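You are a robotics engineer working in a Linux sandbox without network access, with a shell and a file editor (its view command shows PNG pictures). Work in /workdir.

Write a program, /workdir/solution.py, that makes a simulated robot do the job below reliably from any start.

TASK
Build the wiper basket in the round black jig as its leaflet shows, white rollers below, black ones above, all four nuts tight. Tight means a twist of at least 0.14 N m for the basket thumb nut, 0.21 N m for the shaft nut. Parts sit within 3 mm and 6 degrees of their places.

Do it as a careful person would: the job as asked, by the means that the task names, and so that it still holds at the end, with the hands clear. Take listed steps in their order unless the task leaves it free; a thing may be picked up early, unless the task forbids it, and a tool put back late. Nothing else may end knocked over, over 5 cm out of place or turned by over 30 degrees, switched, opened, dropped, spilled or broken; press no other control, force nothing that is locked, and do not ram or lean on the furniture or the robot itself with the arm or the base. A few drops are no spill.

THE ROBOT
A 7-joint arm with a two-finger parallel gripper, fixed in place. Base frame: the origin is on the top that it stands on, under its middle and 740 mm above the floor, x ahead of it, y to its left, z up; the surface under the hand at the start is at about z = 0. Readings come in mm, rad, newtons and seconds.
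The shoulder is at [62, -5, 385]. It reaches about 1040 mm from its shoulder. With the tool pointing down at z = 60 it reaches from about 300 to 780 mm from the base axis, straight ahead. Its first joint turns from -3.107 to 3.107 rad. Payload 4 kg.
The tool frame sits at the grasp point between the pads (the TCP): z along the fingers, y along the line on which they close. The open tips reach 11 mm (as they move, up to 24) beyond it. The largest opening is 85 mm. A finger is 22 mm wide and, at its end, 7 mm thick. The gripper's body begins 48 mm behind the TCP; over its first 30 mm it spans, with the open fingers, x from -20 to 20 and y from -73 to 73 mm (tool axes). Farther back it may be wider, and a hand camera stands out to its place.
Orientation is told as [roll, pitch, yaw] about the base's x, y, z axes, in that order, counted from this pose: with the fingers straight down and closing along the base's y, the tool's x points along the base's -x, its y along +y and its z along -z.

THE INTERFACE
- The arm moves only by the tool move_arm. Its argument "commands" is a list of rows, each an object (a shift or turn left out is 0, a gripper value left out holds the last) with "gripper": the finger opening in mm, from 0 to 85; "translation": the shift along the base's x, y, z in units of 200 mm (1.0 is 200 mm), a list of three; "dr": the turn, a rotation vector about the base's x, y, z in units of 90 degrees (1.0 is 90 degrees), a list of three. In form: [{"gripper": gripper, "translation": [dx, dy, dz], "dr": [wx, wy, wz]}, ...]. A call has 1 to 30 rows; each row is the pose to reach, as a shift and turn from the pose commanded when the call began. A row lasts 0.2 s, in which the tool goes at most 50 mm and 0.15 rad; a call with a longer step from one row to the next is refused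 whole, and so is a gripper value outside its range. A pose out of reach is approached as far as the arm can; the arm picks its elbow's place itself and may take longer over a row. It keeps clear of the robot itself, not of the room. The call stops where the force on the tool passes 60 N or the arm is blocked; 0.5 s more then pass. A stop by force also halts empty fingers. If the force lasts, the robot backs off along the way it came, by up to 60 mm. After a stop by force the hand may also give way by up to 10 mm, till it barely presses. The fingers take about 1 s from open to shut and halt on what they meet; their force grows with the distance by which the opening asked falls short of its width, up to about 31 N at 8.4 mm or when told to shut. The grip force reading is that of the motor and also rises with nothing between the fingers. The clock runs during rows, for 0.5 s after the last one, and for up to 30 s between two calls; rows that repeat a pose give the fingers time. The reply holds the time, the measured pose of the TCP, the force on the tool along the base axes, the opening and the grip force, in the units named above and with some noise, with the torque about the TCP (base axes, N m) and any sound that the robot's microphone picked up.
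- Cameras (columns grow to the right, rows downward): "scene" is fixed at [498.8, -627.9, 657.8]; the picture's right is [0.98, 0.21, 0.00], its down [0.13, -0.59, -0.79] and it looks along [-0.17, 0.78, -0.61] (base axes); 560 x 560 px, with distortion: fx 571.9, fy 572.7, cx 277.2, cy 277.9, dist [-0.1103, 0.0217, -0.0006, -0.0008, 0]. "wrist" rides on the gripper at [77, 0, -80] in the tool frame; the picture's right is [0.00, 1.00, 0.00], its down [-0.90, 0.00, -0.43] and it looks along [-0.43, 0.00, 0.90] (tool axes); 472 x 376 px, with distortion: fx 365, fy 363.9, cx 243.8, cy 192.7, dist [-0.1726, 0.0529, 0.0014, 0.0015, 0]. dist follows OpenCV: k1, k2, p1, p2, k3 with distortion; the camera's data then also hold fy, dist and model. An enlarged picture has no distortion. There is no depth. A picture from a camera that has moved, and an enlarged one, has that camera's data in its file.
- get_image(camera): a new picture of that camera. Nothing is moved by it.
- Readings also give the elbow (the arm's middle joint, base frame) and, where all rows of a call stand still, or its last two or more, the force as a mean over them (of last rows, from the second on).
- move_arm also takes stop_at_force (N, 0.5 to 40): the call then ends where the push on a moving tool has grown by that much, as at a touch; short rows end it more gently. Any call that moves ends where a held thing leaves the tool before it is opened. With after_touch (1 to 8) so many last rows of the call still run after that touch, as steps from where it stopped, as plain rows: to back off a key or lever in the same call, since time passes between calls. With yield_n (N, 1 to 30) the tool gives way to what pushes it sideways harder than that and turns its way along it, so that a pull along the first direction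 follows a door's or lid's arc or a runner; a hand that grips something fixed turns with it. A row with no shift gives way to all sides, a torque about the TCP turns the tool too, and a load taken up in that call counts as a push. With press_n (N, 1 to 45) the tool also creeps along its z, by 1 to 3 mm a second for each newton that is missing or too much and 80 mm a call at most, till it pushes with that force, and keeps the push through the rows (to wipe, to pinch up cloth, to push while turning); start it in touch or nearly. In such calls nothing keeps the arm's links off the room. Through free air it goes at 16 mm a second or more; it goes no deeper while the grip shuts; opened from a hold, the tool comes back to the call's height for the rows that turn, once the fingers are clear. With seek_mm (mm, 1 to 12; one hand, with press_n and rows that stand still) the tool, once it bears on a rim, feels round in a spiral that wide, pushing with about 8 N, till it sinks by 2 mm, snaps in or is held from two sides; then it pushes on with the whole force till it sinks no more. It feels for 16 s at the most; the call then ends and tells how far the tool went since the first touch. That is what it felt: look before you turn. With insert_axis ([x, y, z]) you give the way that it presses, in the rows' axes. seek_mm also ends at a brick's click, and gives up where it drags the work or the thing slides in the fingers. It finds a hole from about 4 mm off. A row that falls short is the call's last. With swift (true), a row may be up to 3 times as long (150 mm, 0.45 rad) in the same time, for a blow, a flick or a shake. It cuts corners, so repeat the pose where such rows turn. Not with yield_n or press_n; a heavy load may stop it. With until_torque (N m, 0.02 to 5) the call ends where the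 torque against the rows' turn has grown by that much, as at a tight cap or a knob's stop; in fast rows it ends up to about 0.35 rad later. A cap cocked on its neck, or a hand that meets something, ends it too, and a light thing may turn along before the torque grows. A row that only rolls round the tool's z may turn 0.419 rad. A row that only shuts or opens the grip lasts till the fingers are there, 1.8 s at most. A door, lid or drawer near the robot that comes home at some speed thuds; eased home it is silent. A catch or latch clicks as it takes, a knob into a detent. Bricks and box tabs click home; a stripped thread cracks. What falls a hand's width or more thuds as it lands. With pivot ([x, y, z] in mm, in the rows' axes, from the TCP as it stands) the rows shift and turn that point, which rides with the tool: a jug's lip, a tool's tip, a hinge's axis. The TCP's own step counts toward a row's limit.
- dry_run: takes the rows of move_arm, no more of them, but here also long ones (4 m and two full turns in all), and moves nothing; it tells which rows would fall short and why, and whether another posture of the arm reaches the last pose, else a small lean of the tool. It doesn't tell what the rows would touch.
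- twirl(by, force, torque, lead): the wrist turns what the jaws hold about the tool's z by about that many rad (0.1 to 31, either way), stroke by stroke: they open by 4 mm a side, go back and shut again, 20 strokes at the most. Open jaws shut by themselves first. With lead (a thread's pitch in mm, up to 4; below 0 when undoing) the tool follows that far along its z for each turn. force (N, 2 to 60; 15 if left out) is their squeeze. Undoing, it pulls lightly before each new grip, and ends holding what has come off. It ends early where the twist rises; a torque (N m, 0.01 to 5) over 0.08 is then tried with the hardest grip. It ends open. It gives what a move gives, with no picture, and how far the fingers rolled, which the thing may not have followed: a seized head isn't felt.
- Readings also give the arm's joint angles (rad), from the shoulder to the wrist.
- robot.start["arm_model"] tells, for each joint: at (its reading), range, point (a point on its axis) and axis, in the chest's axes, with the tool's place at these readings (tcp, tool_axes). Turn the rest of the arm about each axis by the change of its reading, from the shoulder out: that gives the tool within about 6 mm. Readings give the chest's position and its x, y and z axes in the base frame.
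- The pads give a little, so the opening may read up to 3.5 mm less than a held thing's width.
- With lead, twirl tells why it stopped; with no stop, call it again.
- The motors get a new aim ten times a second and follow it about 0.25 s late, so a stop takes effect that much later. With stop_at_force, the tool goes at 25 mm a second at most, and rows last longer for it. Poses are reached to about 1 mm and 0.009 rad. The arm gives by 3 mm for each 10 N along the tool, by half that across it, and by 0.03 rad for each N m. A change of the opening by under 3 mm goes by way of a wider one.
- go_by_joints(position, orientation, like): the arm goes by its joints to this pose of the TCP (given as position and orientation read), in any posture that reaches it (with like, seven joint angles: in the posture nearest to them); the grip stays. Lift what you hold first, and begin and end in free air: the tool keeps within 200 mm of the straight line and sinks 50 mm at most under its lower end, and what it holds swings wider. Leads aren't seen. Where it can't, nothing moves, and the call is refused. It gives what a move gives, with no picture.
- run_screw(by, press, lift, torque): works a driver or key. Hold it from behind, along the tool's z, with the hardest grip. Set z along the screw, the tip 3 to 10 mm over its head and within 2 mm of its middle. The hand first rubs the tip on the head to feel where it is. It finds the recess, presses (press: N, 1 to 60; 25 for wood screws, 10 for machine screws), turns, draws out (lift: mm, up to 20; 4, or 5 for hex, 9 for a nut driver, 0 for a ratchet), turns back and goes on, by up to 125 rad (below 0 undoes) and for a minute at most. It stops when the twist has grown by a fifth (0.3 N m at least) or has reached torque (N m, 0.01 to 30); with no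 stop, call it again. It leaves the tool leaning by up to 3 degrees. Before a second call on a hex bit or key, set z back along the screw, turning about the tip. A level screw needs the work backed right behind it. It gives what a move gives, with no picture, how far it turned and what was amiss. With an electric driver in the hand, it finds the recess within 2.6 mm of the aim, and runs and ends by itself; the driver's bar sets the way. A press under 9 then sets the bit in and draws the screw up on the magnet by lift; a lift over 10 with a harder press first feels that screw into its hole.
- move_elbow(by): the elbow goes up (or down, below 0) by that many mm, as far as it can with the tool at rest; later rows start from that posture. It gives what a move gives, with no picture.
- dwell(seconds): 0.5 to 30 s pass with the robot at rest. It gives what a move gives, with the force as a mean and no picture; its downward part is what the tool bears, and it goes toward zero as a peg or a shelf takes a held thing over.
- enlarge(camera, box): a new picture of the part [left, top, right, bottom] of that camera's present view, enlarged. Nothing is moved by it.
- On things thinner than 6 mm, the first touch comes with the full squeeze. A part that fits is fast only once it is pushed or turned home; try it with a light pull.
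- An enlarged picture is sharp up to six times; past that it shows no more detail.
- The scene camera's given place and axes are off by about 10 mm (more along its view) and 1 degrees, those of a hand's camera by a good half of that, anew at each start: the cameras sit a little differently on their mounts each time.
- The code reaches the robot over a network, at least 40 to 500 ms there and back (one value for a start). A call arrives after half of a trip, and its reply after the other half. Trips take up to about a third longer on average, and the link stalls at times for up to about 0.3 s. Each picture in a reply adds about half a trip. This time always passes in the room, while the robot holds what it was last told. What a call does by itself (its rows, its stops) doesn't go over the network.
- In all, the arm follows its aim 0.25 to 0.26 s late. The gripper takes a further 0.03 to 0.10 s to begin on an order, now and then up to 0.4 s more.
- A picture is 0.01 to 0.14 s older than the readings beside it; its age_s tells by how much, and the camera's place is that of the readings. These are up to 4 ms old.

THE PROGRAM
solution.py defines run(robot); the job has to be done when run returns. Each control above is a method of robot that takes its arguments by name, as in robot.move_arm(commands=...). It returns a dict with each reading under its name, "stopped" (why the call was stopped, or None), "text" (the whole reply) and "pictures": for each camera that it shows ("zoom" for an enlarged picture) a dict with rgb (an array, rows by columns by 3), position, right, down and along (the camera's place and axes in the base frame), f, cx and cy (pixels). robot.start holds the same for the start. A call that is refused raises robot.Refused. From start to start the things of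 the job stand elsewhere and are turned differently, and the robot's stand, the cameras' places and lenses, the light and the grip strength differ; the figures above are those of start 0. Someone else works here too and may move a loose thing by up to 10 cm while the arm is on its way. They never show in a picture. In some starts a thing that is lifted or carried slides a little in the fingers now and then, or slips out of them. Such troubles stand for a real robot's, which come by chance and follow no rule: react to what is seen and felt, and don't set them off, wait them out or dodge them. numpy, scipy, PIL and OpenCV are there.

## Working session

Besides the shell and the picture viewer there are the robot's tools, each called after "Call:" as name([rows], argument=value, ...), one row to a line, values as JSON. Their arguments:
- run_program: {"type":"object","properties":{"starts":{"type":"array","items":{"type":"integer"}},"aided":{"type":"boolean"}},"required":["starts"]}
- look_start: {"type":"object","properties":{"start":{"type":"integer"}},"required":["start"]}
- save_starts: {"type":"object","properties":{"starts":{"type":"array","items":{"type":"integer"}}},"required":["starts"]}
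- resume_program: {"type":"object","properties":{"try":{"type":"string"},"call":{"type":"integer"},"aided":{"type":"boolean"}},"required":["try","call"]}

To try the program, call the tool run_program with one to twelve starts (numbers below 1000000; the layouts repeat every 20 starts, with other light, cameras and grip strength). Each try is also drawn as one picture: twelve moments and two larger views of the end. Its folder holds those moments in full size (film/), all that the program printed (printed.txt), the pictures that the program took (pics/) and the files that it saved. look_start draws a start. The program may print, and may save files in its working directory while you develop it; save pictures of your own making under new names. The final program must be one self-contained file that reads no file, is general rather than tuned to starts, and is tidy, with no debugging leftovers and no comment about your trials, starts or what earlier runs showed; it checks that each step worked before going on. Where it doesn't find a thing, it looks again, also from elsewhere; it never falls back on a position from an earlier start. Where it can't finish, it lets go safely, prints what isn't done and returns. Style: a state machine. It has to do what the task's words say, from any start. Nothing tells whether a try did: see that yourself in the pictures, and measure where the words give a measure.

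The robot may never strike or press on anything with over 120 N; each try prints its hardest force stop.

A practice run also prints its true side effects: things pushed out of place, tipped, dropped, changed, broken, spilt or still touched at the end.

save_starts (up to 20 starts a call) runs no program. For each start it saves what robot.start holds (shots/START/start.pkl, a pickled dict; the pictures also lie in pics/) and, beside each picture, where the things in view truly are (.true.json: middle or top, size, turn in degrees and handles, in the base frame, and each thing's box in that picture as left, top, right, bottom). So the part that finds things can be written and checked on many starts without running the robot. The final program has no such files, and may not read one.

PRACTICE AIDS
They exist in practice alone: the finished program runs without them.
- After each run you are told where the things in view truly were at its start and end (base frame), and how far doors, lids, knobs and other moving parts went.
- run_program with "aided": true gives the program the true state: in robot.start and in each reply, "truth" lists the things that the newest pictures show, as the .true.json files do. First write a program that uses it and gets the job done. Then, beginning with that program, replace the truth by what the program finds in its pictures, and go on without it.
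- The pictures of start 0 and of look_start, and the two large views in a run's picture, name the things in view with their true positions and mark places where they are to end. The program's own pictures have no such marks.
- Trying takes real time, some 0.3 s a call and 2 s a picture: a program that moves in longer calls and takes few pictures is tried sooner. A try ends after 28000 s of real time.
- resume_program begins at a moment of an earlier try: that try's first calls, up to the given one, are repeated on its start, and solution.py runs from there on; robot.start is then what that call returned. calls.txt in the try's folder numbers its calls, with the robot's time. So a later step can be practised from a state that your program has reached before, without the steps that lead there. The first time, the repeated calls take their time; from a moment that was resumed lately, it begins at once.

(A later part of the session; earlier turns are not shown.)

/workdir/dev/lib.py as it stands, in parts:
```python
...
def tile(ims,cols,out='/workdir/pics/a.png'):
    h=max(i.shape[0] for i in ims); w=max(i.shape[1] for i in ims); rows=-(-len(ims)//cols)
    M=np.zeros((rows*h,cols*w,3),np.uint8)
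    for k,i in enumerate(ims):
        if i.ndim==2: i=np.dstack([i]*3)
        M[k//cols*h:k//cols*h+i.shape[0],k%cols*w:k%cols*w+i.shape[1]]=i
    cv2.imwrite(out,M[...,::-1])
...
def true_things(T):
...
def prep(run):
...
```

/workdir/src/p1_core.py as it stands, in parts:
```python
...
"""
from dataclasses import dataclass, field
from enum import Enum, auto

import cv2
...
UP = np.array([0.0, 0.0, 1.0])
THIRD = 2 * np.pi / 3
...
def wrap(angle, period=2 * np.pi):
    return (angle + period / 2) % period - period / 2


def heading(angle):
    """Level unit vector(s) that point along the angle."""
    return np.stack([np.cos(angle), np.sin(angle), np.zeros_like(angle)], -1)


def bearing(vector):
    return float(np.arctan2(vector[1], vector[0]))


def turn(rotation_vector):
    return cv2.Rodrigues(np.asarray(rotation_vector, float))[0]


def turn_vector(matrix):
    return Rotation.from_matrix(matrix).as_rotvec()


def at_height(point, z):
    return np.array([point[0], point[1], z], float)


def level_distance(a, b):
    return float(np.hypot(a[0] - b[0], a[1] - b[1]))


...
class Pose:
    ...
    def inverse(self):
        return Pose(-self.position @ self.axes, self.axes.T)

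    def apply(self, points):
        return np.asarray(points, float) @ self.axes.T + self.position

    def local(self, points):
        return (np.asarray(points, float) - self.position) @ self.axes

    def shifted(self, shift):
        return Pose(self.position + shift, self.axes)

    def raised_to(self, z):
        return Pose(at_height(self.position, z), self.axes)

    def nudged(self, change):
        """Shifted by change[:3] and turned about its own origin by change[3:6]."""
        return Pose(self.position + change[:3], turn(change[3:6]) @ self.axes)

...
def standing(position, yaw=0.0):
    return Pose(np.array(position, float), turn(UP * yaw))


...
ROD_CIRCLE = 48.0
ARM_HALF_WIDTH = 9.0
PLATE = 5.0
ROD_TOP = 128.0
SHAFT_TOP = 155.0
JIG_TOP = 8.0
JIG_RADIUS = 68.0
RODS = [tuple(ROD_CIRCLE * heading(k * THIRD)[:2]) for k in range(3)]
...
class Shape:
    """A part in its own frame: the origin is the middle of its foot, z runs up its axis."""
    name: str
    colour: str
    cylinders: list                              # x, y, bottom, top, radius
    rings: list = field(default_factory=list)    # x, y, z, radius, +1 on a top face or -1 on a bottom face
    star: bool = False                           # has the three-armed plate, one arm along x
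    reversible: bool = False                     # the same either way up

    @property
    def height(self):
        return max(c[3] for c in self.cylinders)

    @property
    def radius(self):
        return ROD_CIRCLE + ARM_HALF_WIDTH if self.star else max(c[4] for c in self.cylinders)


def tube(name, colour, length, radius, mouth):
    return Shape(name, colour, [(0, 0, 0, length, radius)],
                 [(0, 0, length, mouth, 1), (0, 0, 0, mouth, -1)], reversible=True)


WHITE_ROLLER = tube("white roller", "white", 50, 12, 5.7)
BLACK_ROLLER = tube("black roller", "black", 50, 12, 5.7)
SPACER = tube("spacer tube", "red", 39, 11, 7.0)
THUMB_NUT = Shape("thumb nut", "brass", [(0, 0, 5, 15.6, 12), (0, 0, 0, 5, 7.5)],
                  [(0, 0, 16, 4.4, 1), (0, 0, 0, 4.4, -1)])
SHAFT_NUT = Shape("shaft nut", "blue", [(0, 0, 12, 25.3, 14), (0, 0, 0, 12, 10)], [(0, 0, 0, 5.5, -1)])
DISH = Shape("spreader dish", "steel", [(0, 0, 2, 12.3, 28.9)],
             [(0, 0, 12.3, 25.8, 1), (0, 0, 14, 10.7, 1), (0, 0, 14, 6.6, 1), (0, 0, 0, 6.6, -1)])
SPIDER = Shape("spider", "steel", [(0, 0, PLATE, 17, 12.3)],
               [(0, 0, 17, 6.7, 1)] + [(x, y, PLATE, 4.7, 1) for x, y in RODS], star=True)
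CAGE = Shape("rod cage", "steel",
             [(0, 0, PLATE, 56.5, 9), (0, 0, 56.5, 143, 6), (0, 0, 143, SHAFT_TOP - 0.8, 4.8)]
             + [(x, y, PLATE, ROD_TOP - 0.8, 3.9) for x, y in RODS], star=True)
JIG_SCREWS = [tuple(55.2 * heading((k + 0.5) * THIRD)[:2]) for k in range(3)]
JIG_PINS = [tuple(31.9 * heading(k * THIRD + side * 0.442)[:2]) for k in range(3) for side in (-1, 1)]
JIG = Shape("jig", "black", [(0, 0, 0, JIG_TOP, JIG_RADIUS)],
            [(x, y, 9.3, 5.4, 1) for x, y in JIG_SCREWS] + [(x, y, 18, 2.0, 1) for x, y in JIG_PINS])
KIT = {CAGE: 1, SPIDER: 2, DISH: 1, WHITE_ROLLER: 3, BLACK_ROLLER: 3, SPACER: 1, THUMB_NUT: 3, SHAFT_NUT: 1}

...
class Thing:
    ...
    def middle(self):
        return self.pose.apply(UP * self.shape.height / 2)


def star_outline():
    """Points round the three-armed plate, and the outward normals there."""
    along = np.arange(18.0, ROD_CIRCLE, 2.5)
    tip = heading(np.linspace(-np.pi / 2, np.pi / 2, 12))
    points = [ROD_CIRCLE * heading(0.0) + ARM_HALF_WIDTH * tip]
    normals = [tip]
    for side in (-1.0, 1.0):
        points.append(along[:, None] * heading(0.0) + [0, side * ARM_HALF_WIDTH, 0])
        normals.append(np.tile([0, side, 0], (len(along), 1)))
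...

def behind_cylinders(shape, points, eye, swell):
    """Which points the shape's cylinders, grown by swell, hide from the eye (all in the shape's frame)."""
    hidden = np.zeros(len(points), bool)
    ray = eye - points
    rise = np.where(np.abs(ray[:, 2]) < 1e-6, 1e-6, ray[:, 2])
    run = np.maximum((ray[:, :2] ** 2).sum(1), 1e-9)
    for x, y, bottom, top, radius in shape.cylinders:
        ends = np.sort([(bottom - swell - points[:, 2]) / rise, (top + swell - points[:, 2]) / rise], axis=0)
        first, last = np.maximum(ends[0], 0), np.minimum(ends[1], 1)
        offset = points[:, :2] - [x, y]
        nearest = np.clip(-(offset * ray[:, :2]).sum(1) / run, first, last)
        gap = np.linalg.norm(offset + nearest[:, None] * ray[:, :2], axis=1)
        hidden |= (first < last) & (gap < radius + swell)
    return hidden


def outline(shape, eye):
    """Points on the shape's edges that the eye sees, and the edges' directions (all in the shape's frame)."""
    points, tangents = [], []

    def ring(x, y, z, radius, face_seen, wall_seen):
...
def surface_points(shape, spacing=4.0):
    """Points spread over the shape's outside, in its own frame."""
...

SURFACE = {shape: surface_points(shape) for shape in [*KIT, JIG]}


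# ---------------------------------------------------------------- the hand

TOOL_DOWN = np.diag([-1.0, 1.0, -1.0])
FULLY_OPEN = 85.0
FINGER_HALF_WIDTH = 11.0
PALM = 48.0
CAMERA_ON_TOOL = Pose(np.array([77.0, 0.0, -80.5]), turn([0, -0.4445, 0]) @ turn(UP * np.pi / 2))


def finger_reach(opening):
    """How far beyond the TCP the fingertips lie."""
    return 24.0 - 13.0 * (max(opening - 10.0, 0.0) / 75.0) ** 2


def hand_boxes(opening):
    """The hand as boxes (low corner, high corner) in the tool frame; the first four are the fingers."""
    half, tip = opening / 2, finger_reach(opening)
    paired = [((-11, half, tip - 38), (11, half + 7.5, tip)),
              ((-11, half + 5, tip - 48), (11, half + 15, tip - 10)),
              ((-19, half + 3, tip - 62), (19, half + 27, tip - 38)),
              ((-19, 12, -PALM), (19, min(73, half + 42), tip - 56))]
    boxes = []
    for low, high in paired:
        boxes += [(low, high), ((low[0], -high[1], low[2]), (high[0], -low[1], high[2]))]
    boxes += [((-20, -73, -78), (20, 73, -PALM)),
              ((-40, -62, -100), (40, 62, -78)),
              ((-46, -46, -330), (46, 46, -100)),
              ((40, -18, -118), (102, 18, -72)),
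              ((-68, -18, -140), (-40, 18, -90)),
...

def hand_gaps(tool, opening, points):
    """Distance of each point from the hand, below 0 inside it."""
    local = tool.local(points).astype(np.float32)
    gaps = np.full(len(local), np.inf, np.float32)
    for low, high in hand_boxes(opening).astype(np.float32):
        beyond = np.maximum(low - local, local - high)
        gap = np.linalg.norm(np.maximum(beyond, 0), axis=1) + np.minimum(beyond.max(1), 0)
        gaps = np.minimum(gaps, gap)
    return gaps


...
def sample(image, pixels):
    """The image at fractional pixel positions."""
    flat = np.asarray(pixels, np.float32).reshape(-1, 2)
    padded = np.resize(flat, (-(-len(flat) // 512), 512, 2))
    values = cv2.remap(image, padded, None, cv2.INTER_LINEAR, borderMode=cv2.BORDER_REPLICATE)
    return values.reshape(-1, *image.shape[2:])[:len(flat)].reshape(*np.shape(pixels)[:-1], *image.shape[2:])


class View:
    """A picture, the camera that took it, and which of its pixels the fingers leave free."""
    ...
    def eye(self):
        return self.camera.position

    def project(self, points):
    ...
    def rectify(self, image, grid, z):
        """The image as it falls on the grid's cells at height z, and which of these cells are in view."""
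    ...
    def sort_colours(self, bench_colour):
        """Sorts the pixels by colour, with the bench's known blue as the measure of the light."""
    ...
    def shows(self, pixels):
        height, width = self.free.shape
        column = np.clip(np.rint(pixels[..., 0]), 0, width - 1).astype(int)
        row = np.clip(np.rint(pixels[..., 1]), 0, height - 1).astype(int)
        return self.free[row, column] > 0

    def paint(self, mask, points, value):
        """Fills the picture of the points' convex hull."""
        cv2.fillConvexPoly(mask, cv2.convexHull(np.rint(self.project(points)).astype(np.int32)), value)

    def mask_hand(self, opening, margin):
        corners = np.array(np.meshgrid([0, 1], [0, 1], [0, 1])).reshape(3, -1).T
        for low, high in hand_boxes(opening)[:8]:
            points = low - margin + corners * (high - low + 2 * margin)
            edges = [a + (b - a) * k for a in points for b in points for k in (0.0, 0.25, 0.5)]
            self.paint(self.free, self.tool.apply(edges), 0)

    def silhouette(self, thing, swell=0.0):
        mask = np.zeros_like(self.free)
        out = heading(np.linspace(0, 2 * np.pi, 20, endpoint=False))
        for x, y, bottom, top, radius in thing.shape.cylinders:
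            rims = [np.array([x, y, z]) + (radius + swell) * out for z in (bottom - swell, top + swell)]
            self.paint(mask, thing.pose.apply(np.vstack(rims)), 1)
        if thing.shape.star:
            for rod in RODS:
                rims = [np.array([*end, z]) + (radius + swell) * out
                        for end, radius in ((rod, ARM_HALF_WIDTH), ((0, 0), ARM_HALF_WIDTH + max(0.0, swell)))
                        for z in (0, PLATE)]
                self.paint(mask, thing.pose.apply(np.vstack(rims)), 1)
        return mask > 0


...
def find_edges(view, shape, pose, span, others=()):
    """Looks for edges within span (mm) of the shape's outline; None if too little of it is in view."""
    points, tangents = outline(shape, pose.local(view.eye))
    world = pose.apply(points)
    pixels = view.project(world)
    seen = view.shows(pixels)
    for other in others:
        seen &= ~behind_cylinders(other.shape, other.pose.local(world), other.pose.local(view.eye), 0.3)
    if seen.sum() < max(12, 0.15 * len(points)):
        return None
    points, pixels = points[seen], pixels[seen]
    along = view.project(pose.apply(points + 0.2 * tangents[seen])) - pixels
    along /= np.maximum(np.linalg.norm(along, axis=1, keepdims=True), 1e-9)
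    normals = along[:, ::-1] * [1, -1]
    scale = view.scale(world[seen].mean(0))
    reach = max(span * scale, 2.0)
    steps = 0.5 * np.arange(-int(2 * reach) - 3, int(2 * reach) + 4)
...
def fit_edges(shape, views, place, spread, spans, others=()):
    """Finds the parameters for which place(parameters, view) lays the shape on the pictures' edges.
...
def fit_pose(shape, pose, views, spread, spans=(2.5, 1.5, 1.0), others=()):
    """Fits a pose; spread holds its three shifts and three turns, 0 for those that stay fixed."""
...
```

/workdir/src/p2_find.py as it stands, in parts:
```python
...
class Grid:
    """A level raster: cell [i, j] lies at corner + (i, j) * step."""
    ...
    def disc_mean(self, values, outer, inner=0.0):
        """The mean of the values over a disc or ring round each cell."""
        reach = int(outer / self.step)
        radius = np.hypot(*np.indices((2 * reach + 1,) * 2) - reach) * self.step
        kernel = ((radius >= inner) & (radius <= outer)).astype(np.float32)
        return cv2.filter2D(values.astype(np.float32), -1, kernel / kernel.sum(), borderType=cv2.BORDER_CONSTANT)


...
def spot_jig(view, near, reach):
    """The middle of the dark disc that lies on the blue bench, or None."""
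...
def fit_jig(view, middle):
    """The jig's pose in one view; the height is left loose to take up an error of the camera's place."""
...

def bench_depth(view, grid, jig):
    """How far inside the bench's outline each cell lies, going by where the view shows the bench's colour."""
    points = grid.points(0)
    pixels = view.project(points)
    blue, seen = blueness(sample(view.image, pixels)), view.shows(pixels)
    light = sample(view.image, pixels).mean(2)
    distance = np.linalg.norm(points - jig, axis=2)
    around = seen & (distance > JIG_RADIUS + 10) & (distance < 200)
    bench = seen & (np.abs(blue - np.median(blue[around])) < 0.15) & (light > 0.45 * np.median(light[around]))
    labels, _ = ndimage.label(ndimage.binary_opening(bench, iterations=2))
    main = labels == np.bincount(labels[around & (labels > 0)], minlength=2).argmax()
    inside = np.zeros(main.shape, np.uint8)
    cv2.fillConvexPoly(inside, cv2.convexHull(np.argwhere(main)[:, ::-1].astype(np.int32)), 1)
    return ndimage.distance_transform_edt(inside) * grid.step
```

View /workdir/pics/a.png

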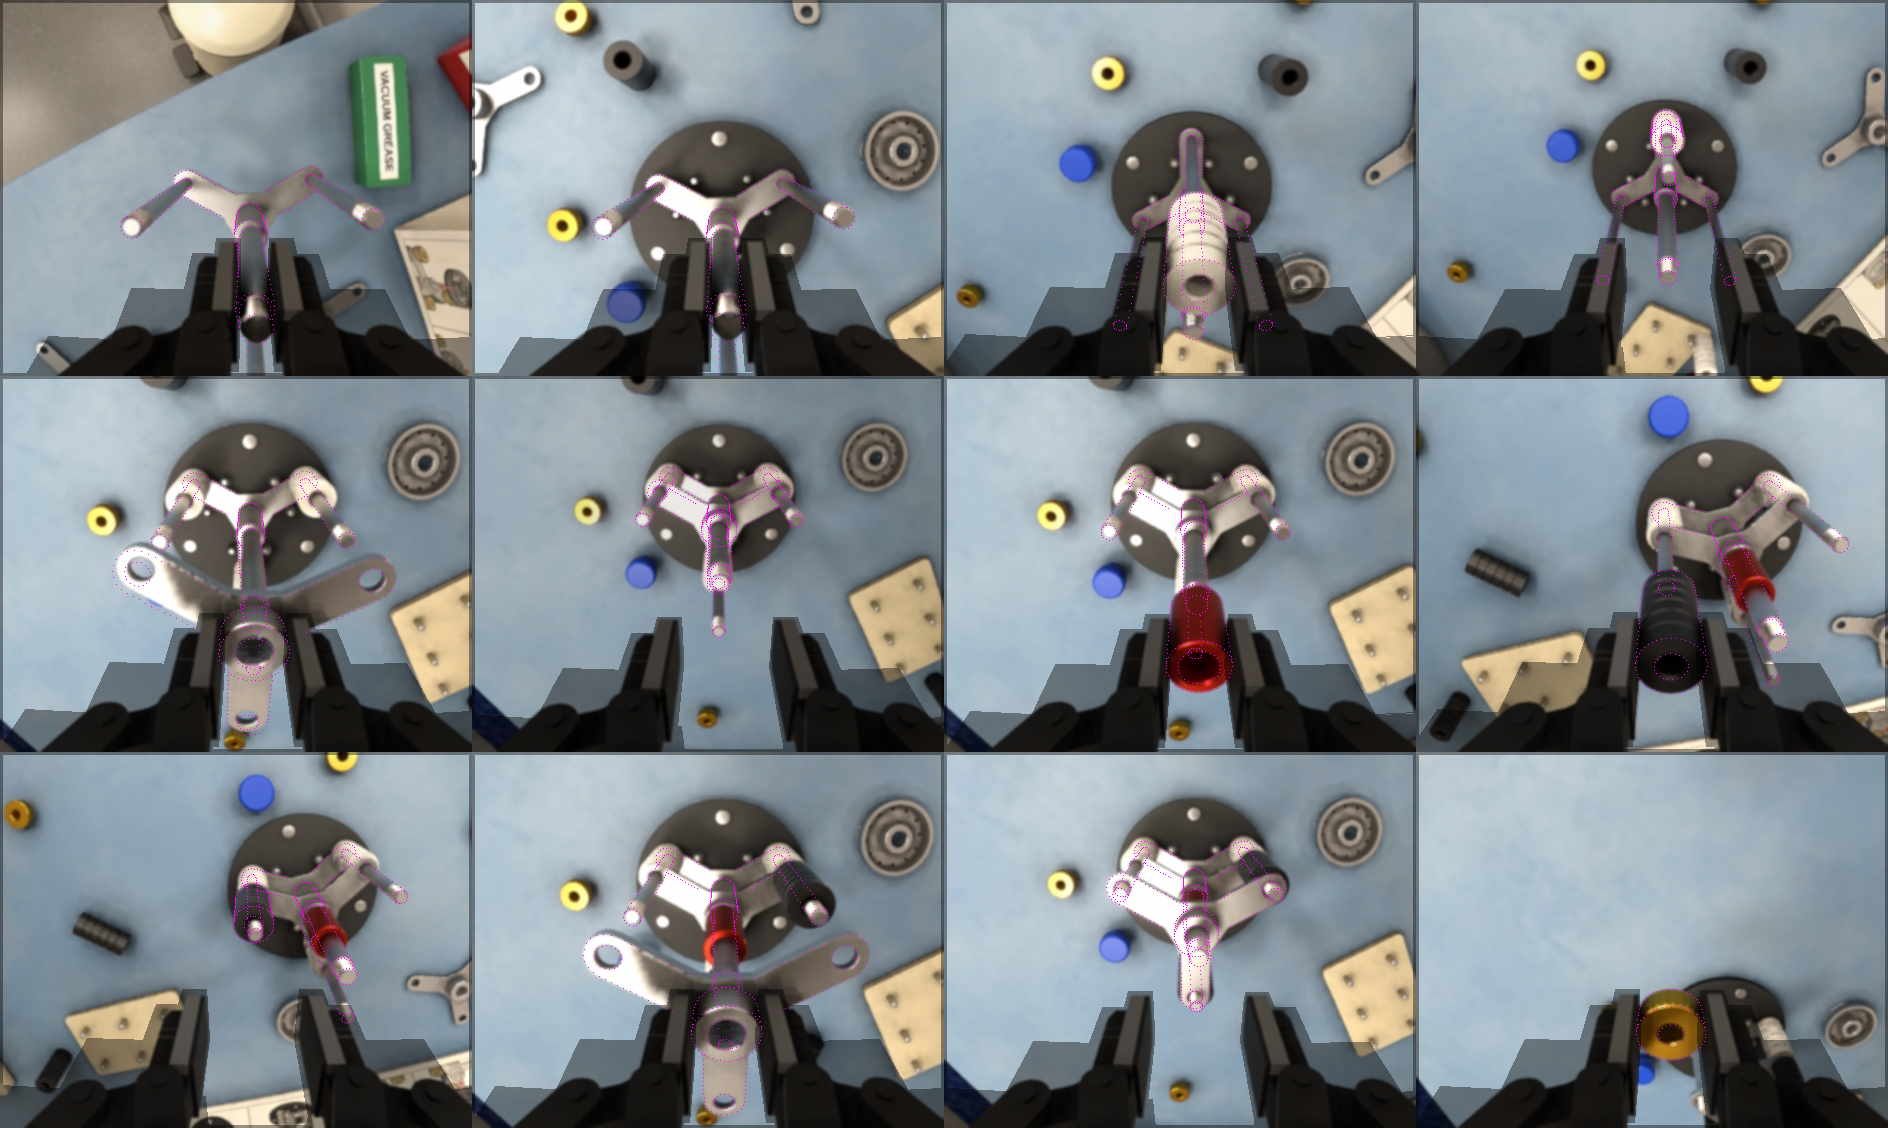

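```bash
cd /workdir && python3 - <<'E'
import re
s=open('src/p1_core.py').read()
s=s.replace('''    star: bool = False                           # has the three-armed plate, one arm along x
    reversible: bool = False                     # the same either way up
''','''    grip: tuple = (0, 0)                         # width between the pads, height of the fingertips
    leans: tuple = (0.0,)                        # angles from upright at which it can come to rest
    star: bool = False                           # has the three-armed plate, one arm along x
''')
a=s.index('def tube('); b=s.index('JIG_SCREWS =')
s=s[:a]+'''def tube(name, colour, length, radius, mouth):
    return Shape(name, colour, [(0, 0, 0, length, radius)], [(0, 0, length, mouth, 1), (0, 0, 0, mouth, -1)],
                 grip=(2 * radius, length - 17), leans=(0.0, np.pi / 2))


WHITE_ROLLER = tube("white roller", "white", 50, 12, 5.7)
BLACK_ROLLER = tube("black roller", "black", 50, 12, 5.7)
SPACER = tube("spacer tube", "red", 39, 11, 7.0)
TUBES = (WHITE_ROLLER, BLACK_ROLLER, SPACER)
THUMB_NUT = Shape("thumb nut", "brass", [(0, 0, 5, 15.6, 12), (0, 0, 0, 5, 7.5)],
                  [(0, 0, 16, 4.4, 1), (0, 0, 0, 4.4, -1)], grip=(24, 4), leans=(0.0, 0.84, np.pi / 2, np.pi))
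SHAFT_NUT = Shape("shaft nut", "blue", [(0, 0, 12, 25.3, 14), (0, 0, 0, 12, 10)], [(0, 0, 0, 5.5, -1)],
                  grip=(28, 13), leans=(0.0, 1.25, np.pi / 2, np.pi))
DISH = Shape("spreader dish", "steel", [(0, 0, 2, 12.3, 28.9)],
             [(0, 0, 12.3, 25.8, 1), (0, 0, 14, 10.7, 1), (0, 0, 14, 6.6, 1), (0, 0, 0, 6.6, -1)], grip=(58, 4))
SPIDER = Shape("spider", "steel", [(0, 0, PLATE, 17, 12.3)],
               [(0, 0, 17, 6.7, 1)] + [(x, y, PLATE, 4.7, 1) for x, y in RODS], grip=(24, 6.5), star=True)
CAGE = Shape("rod cage", "steel",
             [(0, 0, PLATE, 56.5, 9), (0, 0, 56.5, 143, 6), (0, 0, 143, SHAFT_TOP - 0.8, 4.8)]
             + [(x, y, PLATE, ROD_TOP - 0.8, 3.9) for x, y in RODS], grip=(12, 116), star=True)
'''+s[b:]
s=s.replace('''        return self.pose.apply(UP * self.shape.height / 2)

''','''        return self.pose.apply(UP * self.shape.height / 2)

    @property
    def surface(self):
        return self.pose.apply(SURFACE[self.shape])

    @property
    def upright(self):
        return self.pose.lean < 0.3

''')
s=s.replace('''def behind_cylinders(shape, points, eye, swell):
    """Which points the shape's cylinders, grown by swell, hide from the eye (all in the shape's frame)."""''','''def hidden_by(shape, points, eye, swell):
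    """Which points the shape, grown by swell, hides from the eye (all in the shape's frame)."""''')
s=s.replace('''        hidden |= (first < last) & (gap < radius + swell)
''','''        hidden |= (first < last) & (gap < radius + swell)
    if shape.star:
        share = (PLATE / 2 - points[:, 2]) / rise
        crossing = points[:, :2] + share[:, None] * ray[:, :2]
        for rod in np.array(RODS):
            nearest = np.clip(crossing @ rod / ROD_CIRCLE ** 2, 0, 1)[:, None] * rod
            hidden |= (share > 0) & (np.linalg.norm(crossing - nearest, axis=1) < ARM_HALF_WIDTH + 2 * swell)
''')
s=s.replace('behind_cylinders','hidden_by').replace('other.pose.local(view.eye), 0.3)','other.pose.local(view.eye), 0.8)')
s=s.replace("if seen.sum() < max(12, 0.15 * len(points)):","if seen.sum() < 15:")
s=s.replace('''SURFACE = {shape: surface_points(shape) for shape in [*KIT, JIG]}
''','''SURFACE = {shape: surface_points(shape) for shape in [*KIT, JIG]}


def resting(shape, lean):
    """The shape's pose when it leans toward x and rests on z = 0 with its middle over the origin."""
    axes = turn([0, lean, 0])
    lowest = (SURFACE[shape] @ axes.T)[:, 2].min() if lean else 0.0
    return Pose(np.array([-np.sin(lean) * shape.height / 2, 0, -lowest]), axes)


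@dataclass(eq=False)
class Step:
    """A step of the leaflet; heights count from the cage's foot."""
    shape: Shape
    place: tuple            # x and y in the cage's frame
    seat: float             # where the part's foot belongs
    gates: tuple            # the tops of the pins or rods that it has to slip over
    pitch: float = 0.0      # of a nut's thread
    torque: float = 0.0     # N m that a nut is tightened with


MIDDLE = (0.0, 0.0)
LEAFLET = ([Step(CAGE, MIDDLE, 0, (10,))]
           + [Step(WHITE_ROLLER, rod, 5, (ROD_TOP,)) for rod in RODS]
           + [Step(SPIDER, MIDDLE, 56.5, (SHAFT_TOP, ROD_TOP)), Step(SPACER, MIDDLE, 73.5, (SHAFT_TOP,))]
           + [Step(BLACK_ROLLER, rod, 61.5, (ROD_TOP,)) for rod in RODS]
           + [Step(SPIDER, MIDDLE, 112.5, (SHAFT_TOP, ROD_TOP))]
           + [Step(THUMB_NUT, rod, 117.5, (ROD_TOP,), pitch=1.25, torque=0.2) for rod in RODS]
           + [Step(DISH, MIDDLE, 129.5, (SHAFT_TOP,)),
              Step(SHAFT_NUT, MIDDLE, 143.5, (SHAFT_TOP,), pitch=1.5, torque=0.3)])
''')
s=s.replace('''KIT = {CAGE: 1, SPIDER: 2, DISH: 1, WHITE_ROLLER: 3, BLACK_ROLLER: 3, SPACER: 1, THUMB_NUT: 3, SHAFT_NUT: 1}''','''KIT = (CAGE, SPIDER, DISH, *TUBES, THUMB_NUT, SHAFT_NUT)''')
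s=s.replace('''FINGER_HALF_WIDTH = 11.0
PALM = 48.0
CAMERA_ON_TOOL = Pose(np.array([77.0, 0.0, -80.5]), turn([0, -0.4445, 0]) @ turn(UP * np.pi / 2))
''','''PALM = 48.0
''')
s=s.replace('''def hand_gaps(''','''def box_points(low, high, spacing):
    """A lattice of points that fills the box."""
    lines = [np.linspace(a, b, int((b - a) / spacing) + 2) for a, b in zip(low, high)]
    return np.stack(np.meshgrid(*lines), -1).reshape(-1, 3)


def hand_points(opening):
    return np.vstack([box_points(low, high, 30) for low, high in hand_boxes(opening)])


def pad_point(opening):
    """The point between the pads, near their tips, at which things are held (tool frame)."""
    return UP * (finger_reach(opening) - 8)


def hand_gaps(''')
a=s.index('        corners = np.array(np.meshgrid([0, 1]'); b=s.index('    def silhouette(')
s=s[:a]+'''        for low, high in hand_boxes(opening)[:8]:
            self.paint(self.free, self.tool.apply(box_points(low - margin, high + margin, 8)), 0)

'''+s[b:]
open('src/p1_core.py','w').write(s)

s=open('src/p2_find.py').read()
s=s[:s.index('def bench_depth')]
open('src/p2_find.py','w').write(s)
E
cat > src/p2b_parts.py <<'E'
def bench_colour(views, jig):
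    """The bench's colour, from round the jig."""
    ring = np.vstack([jig + radius * heading(np.arange(0, 2 * np.pi, 0.1)) for radius in range(90, 200, 20)])
    seen = [sample(view.image, pixels)[view.shows(pixels)] for view in views for pixels in [view.project(ring)]]
    return np.median(np.vstack(seen), axis=0)


class Overlay:
    """Several views laid over each other on a grid; what lies at the chosen height comes into focus."""

    def __init__(self, views, grid):
        self.views, self.grid = views, grid
        self.colour, self.edges = cache(self.colour), cache(self.edges)
        self.near_bench = ndimage.distance_transform_edt(self.colour("bench", 0) < 0.3) * grid.step < JIG_RADIUS

    def mean(self, measure):
        total, count = 0, 0
        for view in self.views:
            values, seen = measure(view)
            total, count = total + values * seen, count + seen.astype(np.float32)
        return total / np.maximum(count, 1)

    def colour(self, name, z):
        return self.mean(lambda view: view.rectify(view.colours[name].astype(np.uint8), self.grid, z))

    def edges(self, z):
        """Each cell's edge as a complex number: its strength (0 to 1) and twice the angle of its normal."""
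        def measure(view):
            image, seen = view.rectify(view.image, self.grid, z)
            dx, dy = (cv2.Sobel(image, -1, *order, scale=1 / 8) for order in ((0, 1), (1, 0)))
            real, imaginary, light = (cv2.transform(layers, np.ones((1, 3)))
                                      for layers in (dx * dx - dy * dy, 2 * dx * dy, image))
            norm = cv2.magnitude(real, imaginary) + (0.02 * light + 1.8) ** 2
            return cv2.merge([real / norm, imaginary / norm]).view(np.complex64)[..., 0], seen

        return self.mean(measure).ravel()

    def likely_poses(self, shape, stance, period, count):
        """The places and turns (up to period) at which the shape's outline from above matches the edges best."""
        points, tangents = outline(shape, stance.local(UP * 1e4))
        points, tangents = stance.apply(points)[::2], (tangents @ stance.axes.T)[::2]
        level = np.abs(tangents[:, 2]) < 0.8
        points, normals = points[level], np.angle(tangents[level, 1] - 1j * tangents[level, 0])
        heights = 4 * np.rint(points[:, 2] / 4).astype(int)
        reach = np.linalg.norm(points[:, :2], axis=1).max()
        coloured = self.grid.disc_mean(self.colour(shape.colour, np.bincount(heights).argmax()), 0.7 * reach) > 0.25
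        border = int(reach / self.grid.step) + 2
        cells = np.argwhere((coloured & self.near_bench)[border:-border, border:-border]) + border
        if not len(cells):
            return []
        flat = cells @ [self.grid.count, 1]
        best, best_yaw = np.zeros(len(cells)), np.zeros(len(cells))
        for yaw in np.arange(0, period, 3.5 / reach) if period else [0.0]:
            offsets = np.rint((points @ turn(UP * yaw).T)[:, :2] / self.grid.step).astype(int) @ [self.grid.count, 1]
            match = sum(self.edges(z).take(flat + offset) * np.complex64(np.exp(-2j * (normal + yaw)))
                        for z, offset, normal in zip(heights, offsets, normals)).real / len(points)
            best_yaw[match > best] = yaw
            best = np.maximum(best, match)
        poses = []
        while len(poses) < count and best.max() > 0.12:
            k = np.argmax(best)
            poses.append(standing(self.grid.point(cells[k]), best_yaw[k]) @ stance)
            best[np.linalg.norm(cells - cells[k], axis=1) * self.grid.step < 14] = 0
        return poses


def colour_share(views, masks, colour):
    masks = [mask & (view.free > 0) for view, mask in zip(views, masks)]
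    matching = sum(view.colours[colour][mask].sum() for view, mask in zip(views, masks))
    return matching / max(sum(mask.sum() for mask in masks), 1)


def examine(shape, pose, views, jig, others=()):
    """Fits a loose part near the pose; its score tells how well edges and colours bear it out."""
    middle = Thing(shape, pose).middle
    views = [view for view in views if view.shows(view.project(middle))]
    views = sorted(views, key=lambda view: np.linalg.norm(view.eye - middle))[:4]
    tilt = 0.04 if shape in TUBES and len(views) > 1 else 0.005
    thing = fit_pose(shape, pose, views, (2, 2, 0.2, tilt, tilt, 0.05), (3, 2, 1.2), others)
    inside = colour_share(views, [view.silhouette(thing, -1.5) for view in views], shape.colour)
    thing.score *= min(inside / (0.35 if shape.colour == "steel" else 0.6), 1.0)
    if not thing.upright:
        around = [view.silhouette(thing, 8) & ~view.silhouette(thing, 3) & ~view.silhouette(jig) for view in views]
        thing.score *= 0.9 * min(colour_share(views, around, "bench") / 0.5, 1.0)
    return thing


def overlap(one, other):
    """Whether two things claim the same piece of the bench."""
    def discs(thing):
        return [(thing.pose.apply([x, y, z]), radius) for x, y, bottom, top, radius in thing.shape.cylinders
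                for z in np.linspace(bottom, top, 5)[1:4]]

    return any(level_distance(a, b) < 0.7 * (r + s) for a, r in discs(one) for b, s in discs(other))


class Bench:
    """What the hand camera has told: the jig, the fitted and the loose parts, and the heights of all else."""
    LEAST_SCORE = 0.4
    LOOSE_HEIGHT = 58.0         # a small part may stand anywhere
    ROBOT_PLATE = ((-105, -150, 100), (105, 205, 100))

    def __init__(self, jig):
        self.jig = jig
        self.grid = Grid(jig.pose.position, 700, 4.0)
        self.clutter = np.zeros((self.grid.count,) * 2)
        self.fitted, self.loose = [], []

    @property
    def cage(self):
        """The cage's pose, or the one that the jig will give it."""
        return self.fitted[0].pose if self.fitted else self.jig.pose.shifted(UP * JIG_TOP)

    def seat(self, step):
        return self.cage @ standing([*step.place, step.seat])

    def take_stock(self, views):
        """Finds the parts that are not fitted yet, then maps what else stands about."""
        wanted = Counter(step.shape for step in LEAFLET[len(self.fitted):])
        overlay = Overlay(views, Grid(self.jig.pose.position, 560, 1.5))
        candidates = []
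        for shape, count in wanted.items():
            for lean, floor in product(shape.leans, (0.0,) if shape is CAGE else (0.0, JIG_TOP)):
                period = THIRD if shape.star else 0 if lean in (0, np.pi) else np.pi if shape in TUBES else 2 * np.pi
                poses = overlay.likely_poses(shape, resting(shape, lean).shifted(UP * floor), period, count + 3)
                candidates += [examine(shape, pose, views, self.jig, self.fitted) for pose in poses]
        self.loose = []
        for thing in sorted(candidates, key=lambda thing: -thing.score):
            if (thing.score > self.LEAST_SCORE and wanted[thing.shape]
                    and not any(overlap(thing, other) for other in self.loose + self.fitted)):
                wanted[thing.shape] -= 1
                self.loose.append(thing)
        self.map_clutter(views)

    def map_clutter(self, views):
        """Unknown things reach up to where some view shows the bench behind them, or rise as a leaflet does."""
        known = [self.jig] + self.fitted + self.loose
        clear = [(view.colours["bench"] | np.any([view.silhouette(thing, 3) for thing in known], axis=0))
                 .astype(np.uint8) for view in views]

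        def empty_at(z):
            return np.any([np.logical_and(*view.rectify(mask, self.grid, z)) for view, mask in zip(views, clear)],
                          axis=0)

        patches, _ = ndimage.label(ndimage.binary_opening(empty_at(0)))
        filled = patches != patches[self.grid.cells(self.jig.pose.position)]
        slope = 80 + 1.4 * self.grid.step * ndimage.distance_transform_edt(filled)
        heights = np.zeros(filled.shape)
        for z in range(10, 280, 10):
            heights[filled] = z
            filled &= ~empty_at(z)
        self.clutter = np.minimum(ndimage.grey_closing(heights, 3), slope)
        plate = box_points(*self.ROBOT_PLATE, 3)
        np.maximum.at(self.clutter, self.grid.cells(plate), plate[:, 2])

    def heights(self):
        heights = self.clutter.copy()
        for thing in [self.jig] + self.fitted + self.loose:
            np.maximum.at(heights, self.grid.cells(thing.surface), thing.surface[:, 2])
        return heights

    def skyline(self):
        """The heights that have to be cleared on the way, with room to spare."""
        return np.maximum(ndimage.maximum_filter(self.heights(), 11), self.LOOSE_HEIGHT) + 12

    def obstacles(self, near, reach, but=None):
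        """Points on all that stands within reach of a place."""
        things = [thing for thing in self.fitted + self.loose if thing is not but]
        tops = self.grid.points(0)[::2, ::2]
        heights = ndimage.maximum_filter(self.clutter, 2)[::2, ::2]
        foot = ndimage.minimum_filter(heights, 3)
        points = [(tops + (heights - drop)[..., None] * UP)[heights - drop > foot - (drop == 0) * (foot > 0)]
                  for drop in range(0, 270, 12)]
        points = np.vstack(points + [thing.surface for thing in things])
        return points[np.linalg.norm((points - near)[:, :2], axis=1) < reach]


E
cat > src/p3_arm.py <<'E'
# ---------------------------------------------------------------- moving the arm

class Setback(Exception):
    """A step did not work, but may on another try."""


class Arm:
    """Moves the tool to poses in the base frame, and keeps the newest readings."""
    WRIST_LENGTH = 309.5
    STRETCH = (262.0, 722.0)        # usable distances of the wrist's centre from the shoulder
    MOST_TWIST = 2.3                # from the attitude that has the camera on the side away from the base

    def __init__(self, robot):
        self.robot = robot
        self.reading = robot.start
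        self.aim = self.pose
        joints = robot.start["arm_model"]["point"]
        self.shoulder = np.array(robot.start["chest position"]) + at_height(joints[0], joints[1][2])

    @property
    def pose(self):
        axes = Rotation.from_euler("xyz", self.reading["orientation"]).as_matrix() @ TOOL_DOWN
        return Pose(np.array(self.reading["position"], float), axes)

    @property
    def opening(self):
        return self.reading["grip_width"]

    def azimuth(self, point):
        return bearing(point - self.shoulder)

    def coordinates(self, pose):
        """Azimuth, radius, height, twist, and the tilt as a rotation vector that turns with the azimuth."""
        azimuth = self.azimuth(pose.position)
        axis = np.cross(-UP, pose.axes[:, 2])
        tilt = axis / max(np.linalg.norm(axis), 1e-9) * (np.pi - pose.lean)
        twist = wrap(bearing((turn(-tilt) @ pose.axes)[:, 0]) - azimuth)
        return np.array([azimuth, level_distance(pose.position, self.shoulder), pose.position[2], twist,
                         *(turn(-UP * azimuth) @ tilt)[:2]])

    def pose_at(self, azimuth, radius, z, twist=0.0, tilt_x=0.0, tilt_y=0.0):
        axes = turn(UP * azimuth) @ turn([tilt_x, tilt_y, 0]) @ turn(UP * (np.pi + twist)) @ TOOL_DOWN
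        return Pose(at_height(self.shoulder + radius * heading(azimuth), z), axes)

    def twist(self, pose):
        return abs(self.coordinates(pose)[3])

    def within_reach(self, pose):
        stretch = np.linalg.norm(pose.position - self.WRIST_LENGTH * pose.axes[:, 2] - self.shoulder)
        return self.STRETCH[0] < stretch < self.STRETCH[1] and self.twist(pose) < self.MOST_TWIST

    def route(self, goal, stride=35.0):
        """Poses from the present aim to the goal that swing round the base and unwind the wrist."""
        here = self.coordinates(self.aim)
        last_joint = self.reading["joint angles"][6]
        here[3] = last_joint + wrap(here[3] - last_joint)
        change = self.coordinates(goal) - here
        length = np.linalg.norm([change[0] * (here[1] + max(change[1], 0)), change[1], change[2]])
        angle = abs(change[0] + change[3]) + np.linalg.norm(change[4:]) + abs(change[0]) * np.linalg.norm(here[4:])
        count = int(max(length / stride, angle / 0.135)) + 1
        return [self.pose_at(*here + change * k / count) for k in range(1, count + 1)]

    def rows(self, poses):
        return [{"translation": ((pose.position - self.aim.position) / 200).tolist(),
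                 "dr": (turn_vector(pose.axes @ self.aim.axes.T) / (np.pi / 2)).tolist()} for pose in poses]

    def can_get_to(self, pose, rise):
        """Asks the robot whether it could come down on the pose from above."""
        way = self.route(pose.shifted(UP * rise))
        way = way[::-(len(way) // 12 + 1)][::-1]
        return not self.robot.dry_run(commands=self.rows(way + [pose]))["would fall short"]

    def follow(self, waypoints, stride=45.0, opening=None, **options):
        """Runs through the poses in steps no longer than stride; False if the arm stopped or fell short."""
        poses = []
        for last, pose in zip([self.aim] + waypoints, waypoints):
            count = int(np.linalg.norm(pose.position - last.position) / stride) + 1
            poses += [pose.shifted((last.position - pose.position) * k / count) for k in reversed(range(count))]
        while poses:
            turned = [np.linalg.norm(turn_vector(pose.axes @ self.aim.axes.T)) for pose in poses[:30]]
            count = next((k for k, angle in enumerate(turned) if angle > 2.8), len(turned))
            rows = [row if opening is None else {**row, "gripper": float(opening)} for row in self.rows(poses[:count])]
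            self.reading = self.robot.move_arm(commands=rows, **options)
            self.aim, poses = poses[count - 1], poses[count:]
            astray = (np.linalg.norm(self.pose.position - self.aim.position) > 10
                      or np.linalg.norm(turn_vector(self.pose.axes @ self.aim.axes.T)) > 0.06)
            if self.reading["stopped"] or astray:
                self.aim = self.pose
                return False
        return True

    def pass_through(self, waypoints, stride=45.0, opening=None):
        """Runs through the poses and comes to rest at the last."""
        if not self.follow(waypoints + waypoints[-1:], stride, opening):
            raise Setback(f"the arm did not get there ({self.reading['stopped'] or 'out of reach'})")

    def move(self, goal, stride=35.0, opening=None):
        self.pass_through(self.route(goal, stride), opening=opening)

    def rise_to(self, z, stride=30.0):
        if z > self.aim.position[2]:
            self.pass_through([self.aim.raised_to(z)], stride)

    def lower(self, z, force):
        """Goes straight down until the TCP is at z or the push has grown by force; tells how far above z it is."""
        start = self.aim
        if not self.follow([start.shifted(UP * (z - self.pose.position[2]))], 4.0, stop_at_force=force):
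            self.aim = start.raised_to(self.pose.position[2])
        return self.pose.position[2] - z

    def settle(self, target):
        """Trims the aim until the measured pose is the target."""
        for _ in range(6):
            shift = target.position - self.pose.position
            rotation = turn_vector(target.axes @ self.pose.axes.T)
            if np.linalg.norm(shift[:2]) < 0.45 and abs(shift[2]) < 1.0 and np.linalg.norm(rotation) < 0.008:
                break
            self.pass_through([self.aim.nudged(0.7 * np.r_[shift, rotation])])

    def grip(self, opening):
        self.follow([self.aim], opening=opening)

    def twirl(self, by, pitch, torque):
        """Turns a nut stroke by stroke; tells why the turning ended, if it ended early."""
        self.reading = self.robot.twirl(by=by, lead=np.copysign(pitch, by), torque=torque)
        self.aim = self.pose
        return self.reading["stopped"] or ""


class Eye:
    """The hand camera; once calibrated, its views have their true places and their colours sorted."""

    def __init__(self, robot, arm):
        self.robot, self.arm = robot, arm
        self.on_tool = arm.pose.inverse() @ View(robot.start["pictures"]["wrist"]).camera
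        self.mount = self.bench_colour = None

    def look(self):
        view = View(self.robot.get_image(camera="wrist")["pictures"]["wrist"])
        view.tool = view.camera @ self.on_tool.inverse()
        if self.mount is None:
            view.mask_hand(self.arm.opening, 6)
        else:
            self.correct(view)
            view.mask_hand(self.arm.opening, 0.7)
        return view

    def correct(self, view):
        view.camera = view.camera @ self.mount
        view.sort_colours(self.bench_colour)

    def calibrate(self, views, sightings):
        """Calibrates on the jig, corrects the views that were taken before, and returns the jig."""
        mount, jig = calibrate(views, sightings)
        if jig.score < 0.5:
            raise Setback("the views of the jig do not agree")
        self.mount, self.bench_colour = mount, bench_colour(views, jig.pose.position)
        for view in views:
            self.correct(view)
        return jig


E
cat > src/p4_plan.py <<'E'
# ---------------------------------------------------------------- planning

APPROACH_ROOM = 18.0        # by which the fingers are wider than a part on their way down to it
RELEASE_ROOM = 10.0
MOST_TILT = 1.0             # of the tool from straight down


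@dataclass
class Option:
    """A tool pose at which a part could be gripped or let go."""
    tool: Pose
    cost: float
    part: Pose = None       # the part's pose there


class Planner:
    """Chooses tool poses that the arm can reach and that keep the hand clear of other things."""
    AMPLE = 20.0            # more clearance than this is worth nothing

    def __init__(self, arm, bench):
        self.arm, self.bench = arm, bench

    def best(self, options, opening, obstacles, rise):
        """The cheapest of the options once crowding is counted in, or None."""
        def crowding(tool):
            gap = min(hand_gaps(tool, opening, obstacles).min(initial=self.AMPLE), self.AMPLE)
            return self.AMPLE - gap + 4 * max(5 - gap, 0)

        def feasible(tool):
            return (self.arm.within_reach(tool) and self.arm.within_reach(tool.shifted(UP * rise))
                    and np.pi - tool.lean < MOST_TILT and tool.apply(body)[:, 2].min() > 8)

        body = np.vstack([box_points(low, high, np.inf) for low, high in hand_boxes(opening)[4:]])
        queue = [(option.cost + 3 * self.arm.twist(option.tool), k, False)
                 for k, option in enumerate(options) if feasible(option.tool)]
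        heapq.heapify(queue)
        refusals = 0
        while queue and refusals < 15:
            cost, k, complete = heapq.heappop(queue)
            if not complete:
                heapq.heappush(queue, (cost + crowding(options[k].tool), k, True))
            elif self.arm.can_get_to(options[k].tool, rise):
                return options[k]
            else:
                refusals += 1
        return None

    def grasp(self, thing):
        """Fingers straight down if that can be; a fallen part at a slant that lets the hand right it."""
        shape, pose = thing.shape, thing.pose
        width, tips = shape.grip
        all_round = self.arm.azimuth(pose.position) + np.arange(-11, 12) * np.pi / 15
        if thing.upright:
            point, floor = pose.apply(UP * (tips + 8)), pose.apply(UP * tips)[2]
            directions, pitches = all_round, 0.12 * np.arange(-5, 8)
        else:
            _, _, bottom, top, _ = shape.cylinders[0]
            point, floor = pose.apply(UP * (bottom + top) / 2), thing.surface[:, 2].min() + 2
            along = bearing(pose.axes[:, 2])
            directions, pitches = all_round if pose.lean > 2.8 else (along, along + np.pi), 0.12 * np.arange(-8, 9)
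        tip_corners = np.array([[side * 11, 0, finger_reach(width)] for side in (-1, 1)])
        options = []
        for direction, pitch in product(directions, pitches):
            axes = turn(UP * direction) @ turn([0, -pitch, 0]) @ turn(UP * np.pi) @ TOOL_DOWN
            tool = Pose(point - axes @ pad_point(width), axes)
            tool = tool.shifted(UP * max(floor - tool.apply(tip_corners)[:, 2].min(), 0))
            if thing.upright:
                cost = 50 * abs(pitch) + 15 * (abs(pitch) > 0.01)
                cost += shape.star * 15 * abs(wrap(direction - pose.yaw, THIRD / 2))
            else:
                slant = np.pi - (pose.inverse() @ tool).lean
                slant = abs(slant - np.pi / 2) if pose.lean > 2.8 else min(slant, np.pi - slant) \
                    if shape in TUBES else slant
                if slant > MOST_TILT - 0.05:
                    continue
                cost = 50 * max(abs(pitch), slant)
            options.append(Option(tool, cost))
        own = thing.surface[np.linalg.norm(SURFACE[shape][:, :2], axis=1) > 30] if shape is CAGE else np.zeros((0, 3))
        obstacles = np.vstack([self.bench.obstacles(point, 300, but=thing), own])
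        return self.best(options, width + APPROACH_ROOM, obstacles, 70)

    def fitting(self, held, step):
        """Where to let go of the held part: on its seat, or as little above it as the palm allows."""
        seat, opening = self.bench.seat(step), held.shape.grip[0] + RELEASE_ROOM
        obstacles = np.vstack([np.zeros((0, 3))] + [thing.surface for thing in self.bench.fitted])
        obstacles = obstacles[obstacles[:, 2] > seat.position[2] + held.shape.grip[1] - 10]
        options = []
        for yaw in np.arange(0, 2 * np.pi - 0.01, THIRD if held.shape.star else np.pi / 12):
            for drop in np.arange(0, step.gates[-1] - step.seat - 5, 2.0):
                part = seat @ standing(UP * drop, yaw)
                tool = part @ held.pose.inverse()
                if step.pitch or hand_gaps(tool, opening, obstacles).min(initial=np.inf) > 3:
                    options.append(Option(tool, 2 * drop, part))
                    break
        rise = min(step.gates[0] - step.seat + 30, 120)
        return self.best(options, opening, self.bench.obstacles(seat.position, 300), rise)

    def parking(self, held):
        """Where to set the held part down so that it can be gripped from straight above, upright if that can be."""
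        grid = self.bench.grid
        room = ndimage.distance_transform_edt(self.bench.heights() == 0)[::3, ::3] * grid.step - held.shape.radius
        spots = grid.points(0)[::3, ::3]
        radius = np.linalg.norm((spots - self.arm.shoulder)[..., :2], axis=2)
        cost = 0.15 * np.linalg.norm((spots - self.arm.pose.position)[..., :2], axis=2) - np.minimum(room, 55)
        cost[(room < 20) | (radius < 320) | (radius > 640)] = np.inf
        for _ in range(6):
            spot = spots[np.unravel_index(np.argmin(cost), cost.shape)]
            if np.isinf(cost.min()):
                break
            cost[np.linalg.norm(spots - spot, axis=2) < 60] = np.inf
            options = [Option(part @ held.pose.inverse(), 300 * lean, part)
                       for lean in held.shape.leans[:3] for side in {lean, -lean}
                       for yaw in np.arange(0, 2 * np.pi, np.pi / 12)
                       for part in [standing(spot, yaw) @ resting(held.shape, side)]]
            choice = self.best(options, held.shape.grip[0] + RELEASE_ROOM, self.bench.obstacles(spot, 300), 70)
            if choice:
                return choice
        return None


def squared_up(thing):
    """A thing in the tool frame; if round, spun about its axis so that its y lies along the tool's."""
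    if thing.shape.star:
        return thing
    across = thing.pose.axes[1]
    return Thing(thing.shape, thing.pose @ standing(np.zeros(3), bearing(across) - np.pi / 2), thing.score)


def measure_in_hand(held, view):
    """The held part's pose in the tool frame as the view shows it; it may have slid or turned between the pads."""
    pad = Pose(pad_point(held.shape.grip[0]))
    sag = -UP @ view.tool.axes

    def in_hand(values):
        x, y, z, roll, pitch, spin = values
        return pad.nudged(np.array([x, y, z, roll, pitch, 0])) @ pad.inverse() @ held.pose @ standing(np.zeros(3), spin)

    def fit(start):
        change, support = fit_edges(held.shape, [view], lambda values, _: view.tool @ in_hand(start + values),
                                    (1.5, 0.5, 0.7, 0.01, 0.03, 0.04), (3, 2, 1.2, 0.8))
        return Thing(held.shape, in_hand(start + change), support)

    best = fit(np.zeros(6))
    starts = [[*slide * sag, 0, 0, 0] for slide in (3, 6, 10)] + [[side * 3, 0, 0, 0, 0, 0] for side in (-1, 1)]
    starts += [[0, 0, 0, 0, pitch, 0] for pitch in (-0.3, -0.12, 0.12, 0.3)]
    starts += [[0, 0, 0, 0, 0, spin] for spin in (-0.2, -0.08, 0.08, 0.2) if held.shape.star]
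    rival = max((fit(np.array(start, float)) for start in starts), key=lambda thing: thing.score)
    return squared_up(rival if rival.score > best.score + 0.06 else best)


E
cat > src/p5_job.py <<'E'
# ---------------------------------------------------------------- the job

class State(Enum):
    LOCATE_JIG = auto()
    SURVEY = auto()
    CHOOSE = auto()
    APPROACH = auto()
    GRASP = auto()
    INSPECT = auto()
    SET_DOWN = auto()
    ALIGN = auto()
    INSERT = auto()
    TIGHTEN = auto()
    CONFIRM = auto()
    TAKE_OFF = auto()
    RECOVER = auto()
    GIVE_UP = auto()
    WITHDRAW = auto()
    DONE = auto()


class Job:
    """The state machine. Each state is the method of its name; it returns the next state or raises Setback."""
    SURVEY_HEIGHT = 330.0
    MOST_SETBACKS = 14          # for one step of the leaflet
    MOST_PICKS = 12
    MOST_SURVEYS = 5

    def __init__(self, robot):
        self.robot = robot
        self.arm = Arm(robot)
        self.eye = Eye(robot, self.arm)
        self.bench = self.planner = None
        self.target = None      # the loose part that the hand is after
        self.held = None        # the part between the fingers, in the tool frame
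        self.clearing = False   # whether that part is only being moved out of the way
        self.plan = None
        self.tries = Counter()

    def run(self):
        state = State.LOCATE_JIG
        while state is not State.DONE:
            try:
                state = getattr(self, state.name.lower())()
            except (Setback, self.robot.Refused) as setback:
                print(f"{state.name.lower()}: {setback}")
                self.tries["setback"] += 1
                if state in (State.GIVE_UP, State.WITHDRAW):
                    state = State.WITHDRAW if state is State.GIVE_UP else State.DONE
                else:
                    state = State.RECOVER if self.tries["setback"] < self.MOST_SETBACKS else State.GIVE_UP
        undone = [step.shape.name for step in self.steps_left]
        print("Not done: " + ", ".join(undone) if undone else "The basket is built and all four nuts are tight.")

    @property
    def steps_left(self):
        return LEAFLET[len(self.bench.fitted) if self.bench else 0:]

    @property
    def step(self):
        return self.steps_left[0]

    # ------------------------------------------------------------ shared moves

    def travel(self, goal, opening=None):
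        """Goes to the goal over all that is in the way; a held part is carried no higher than need be."""
        arm, skyline = self.arm, self.bench.skyline()
        body = hand_points(max(arm.opening, opening or 0))
        way = [arm.aim] + arm.route(goal, 25.0 if self.held else 35.0)
        z = np.array([pose.position[2] for pose in way])
        if self.held:
            body = np.vstack([body, self.held.surface[::5]])
            z[1:-1] = min(z[0], z[-1])
        for k, pose in enumerate(way):
            points = pose.raised_to(z[k]).apply(body)
            z[k] += max((skyline[self.bench.grid.cells(points)] - points[:, 2]).max(), 0)
        z = np.minimum(np.maximum.accumulate(z), np.maximum.accumulate(z[::-1])[::-1])
        way = [pose.raised_to(height) for pose, height in zip(way, ndimage.maximum_filter1d(z, 3))]
        arm.pass_through(way[:1] + way + [goal], 30.0 if self.held else 45.0, opening)

    def look_from(self, pose):
        self.arm.rise_to(min(pose.position[2], self.SURVEY_HEIGHT))
        self.arm.move(pose, opening=FULLY_OPEN)
        return self.eye.look()

    def look_round(self, jig, round_number):
        """Views of the bench near the base and farther out; each round stands a little elsewhere."""
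        arm = self.arm
        spread = 1.0 + 0.2 * (round_number % 3)
        middle = arm.azimuth(jig) + 0.2 * (round_number % 2)
        radius = 400 + 50 * (round_number % 2)
        stations = [(offset, radius, 0.17) for offset in (-0.9, -0.45, 0, 0.45, 0.9)]
        stations += [(offset, 460, 0.85 - 0.15 * (round_number % 2)) for offset in (0.5, 0.15, -0.2, -0.55)]
        azimuths = np.clip([middle + spread * offset for offset, _, _ in stations], -1.6, 1.5)
        return [self.look_from(arm.pose_at(azimuth, radius, self.SURVEY_HEIGHT, tilt_y=-tilt))
                for azimuth, (_, radius, tilt) in zip(azimuths, stations)]

    def over(self, point, z, twist=0.0):
        radius = np.clip(level_distance(point, self.arm.shoulder), 270, 640)
        return self.arm.pose_at(self.arm.azimuth(point), radius, z, twist)

    def still_held(self):
        if self.arm.opening < 0.6 * self.held.shape.grip[0]:
            name, self.held = self.held.shape.name, None
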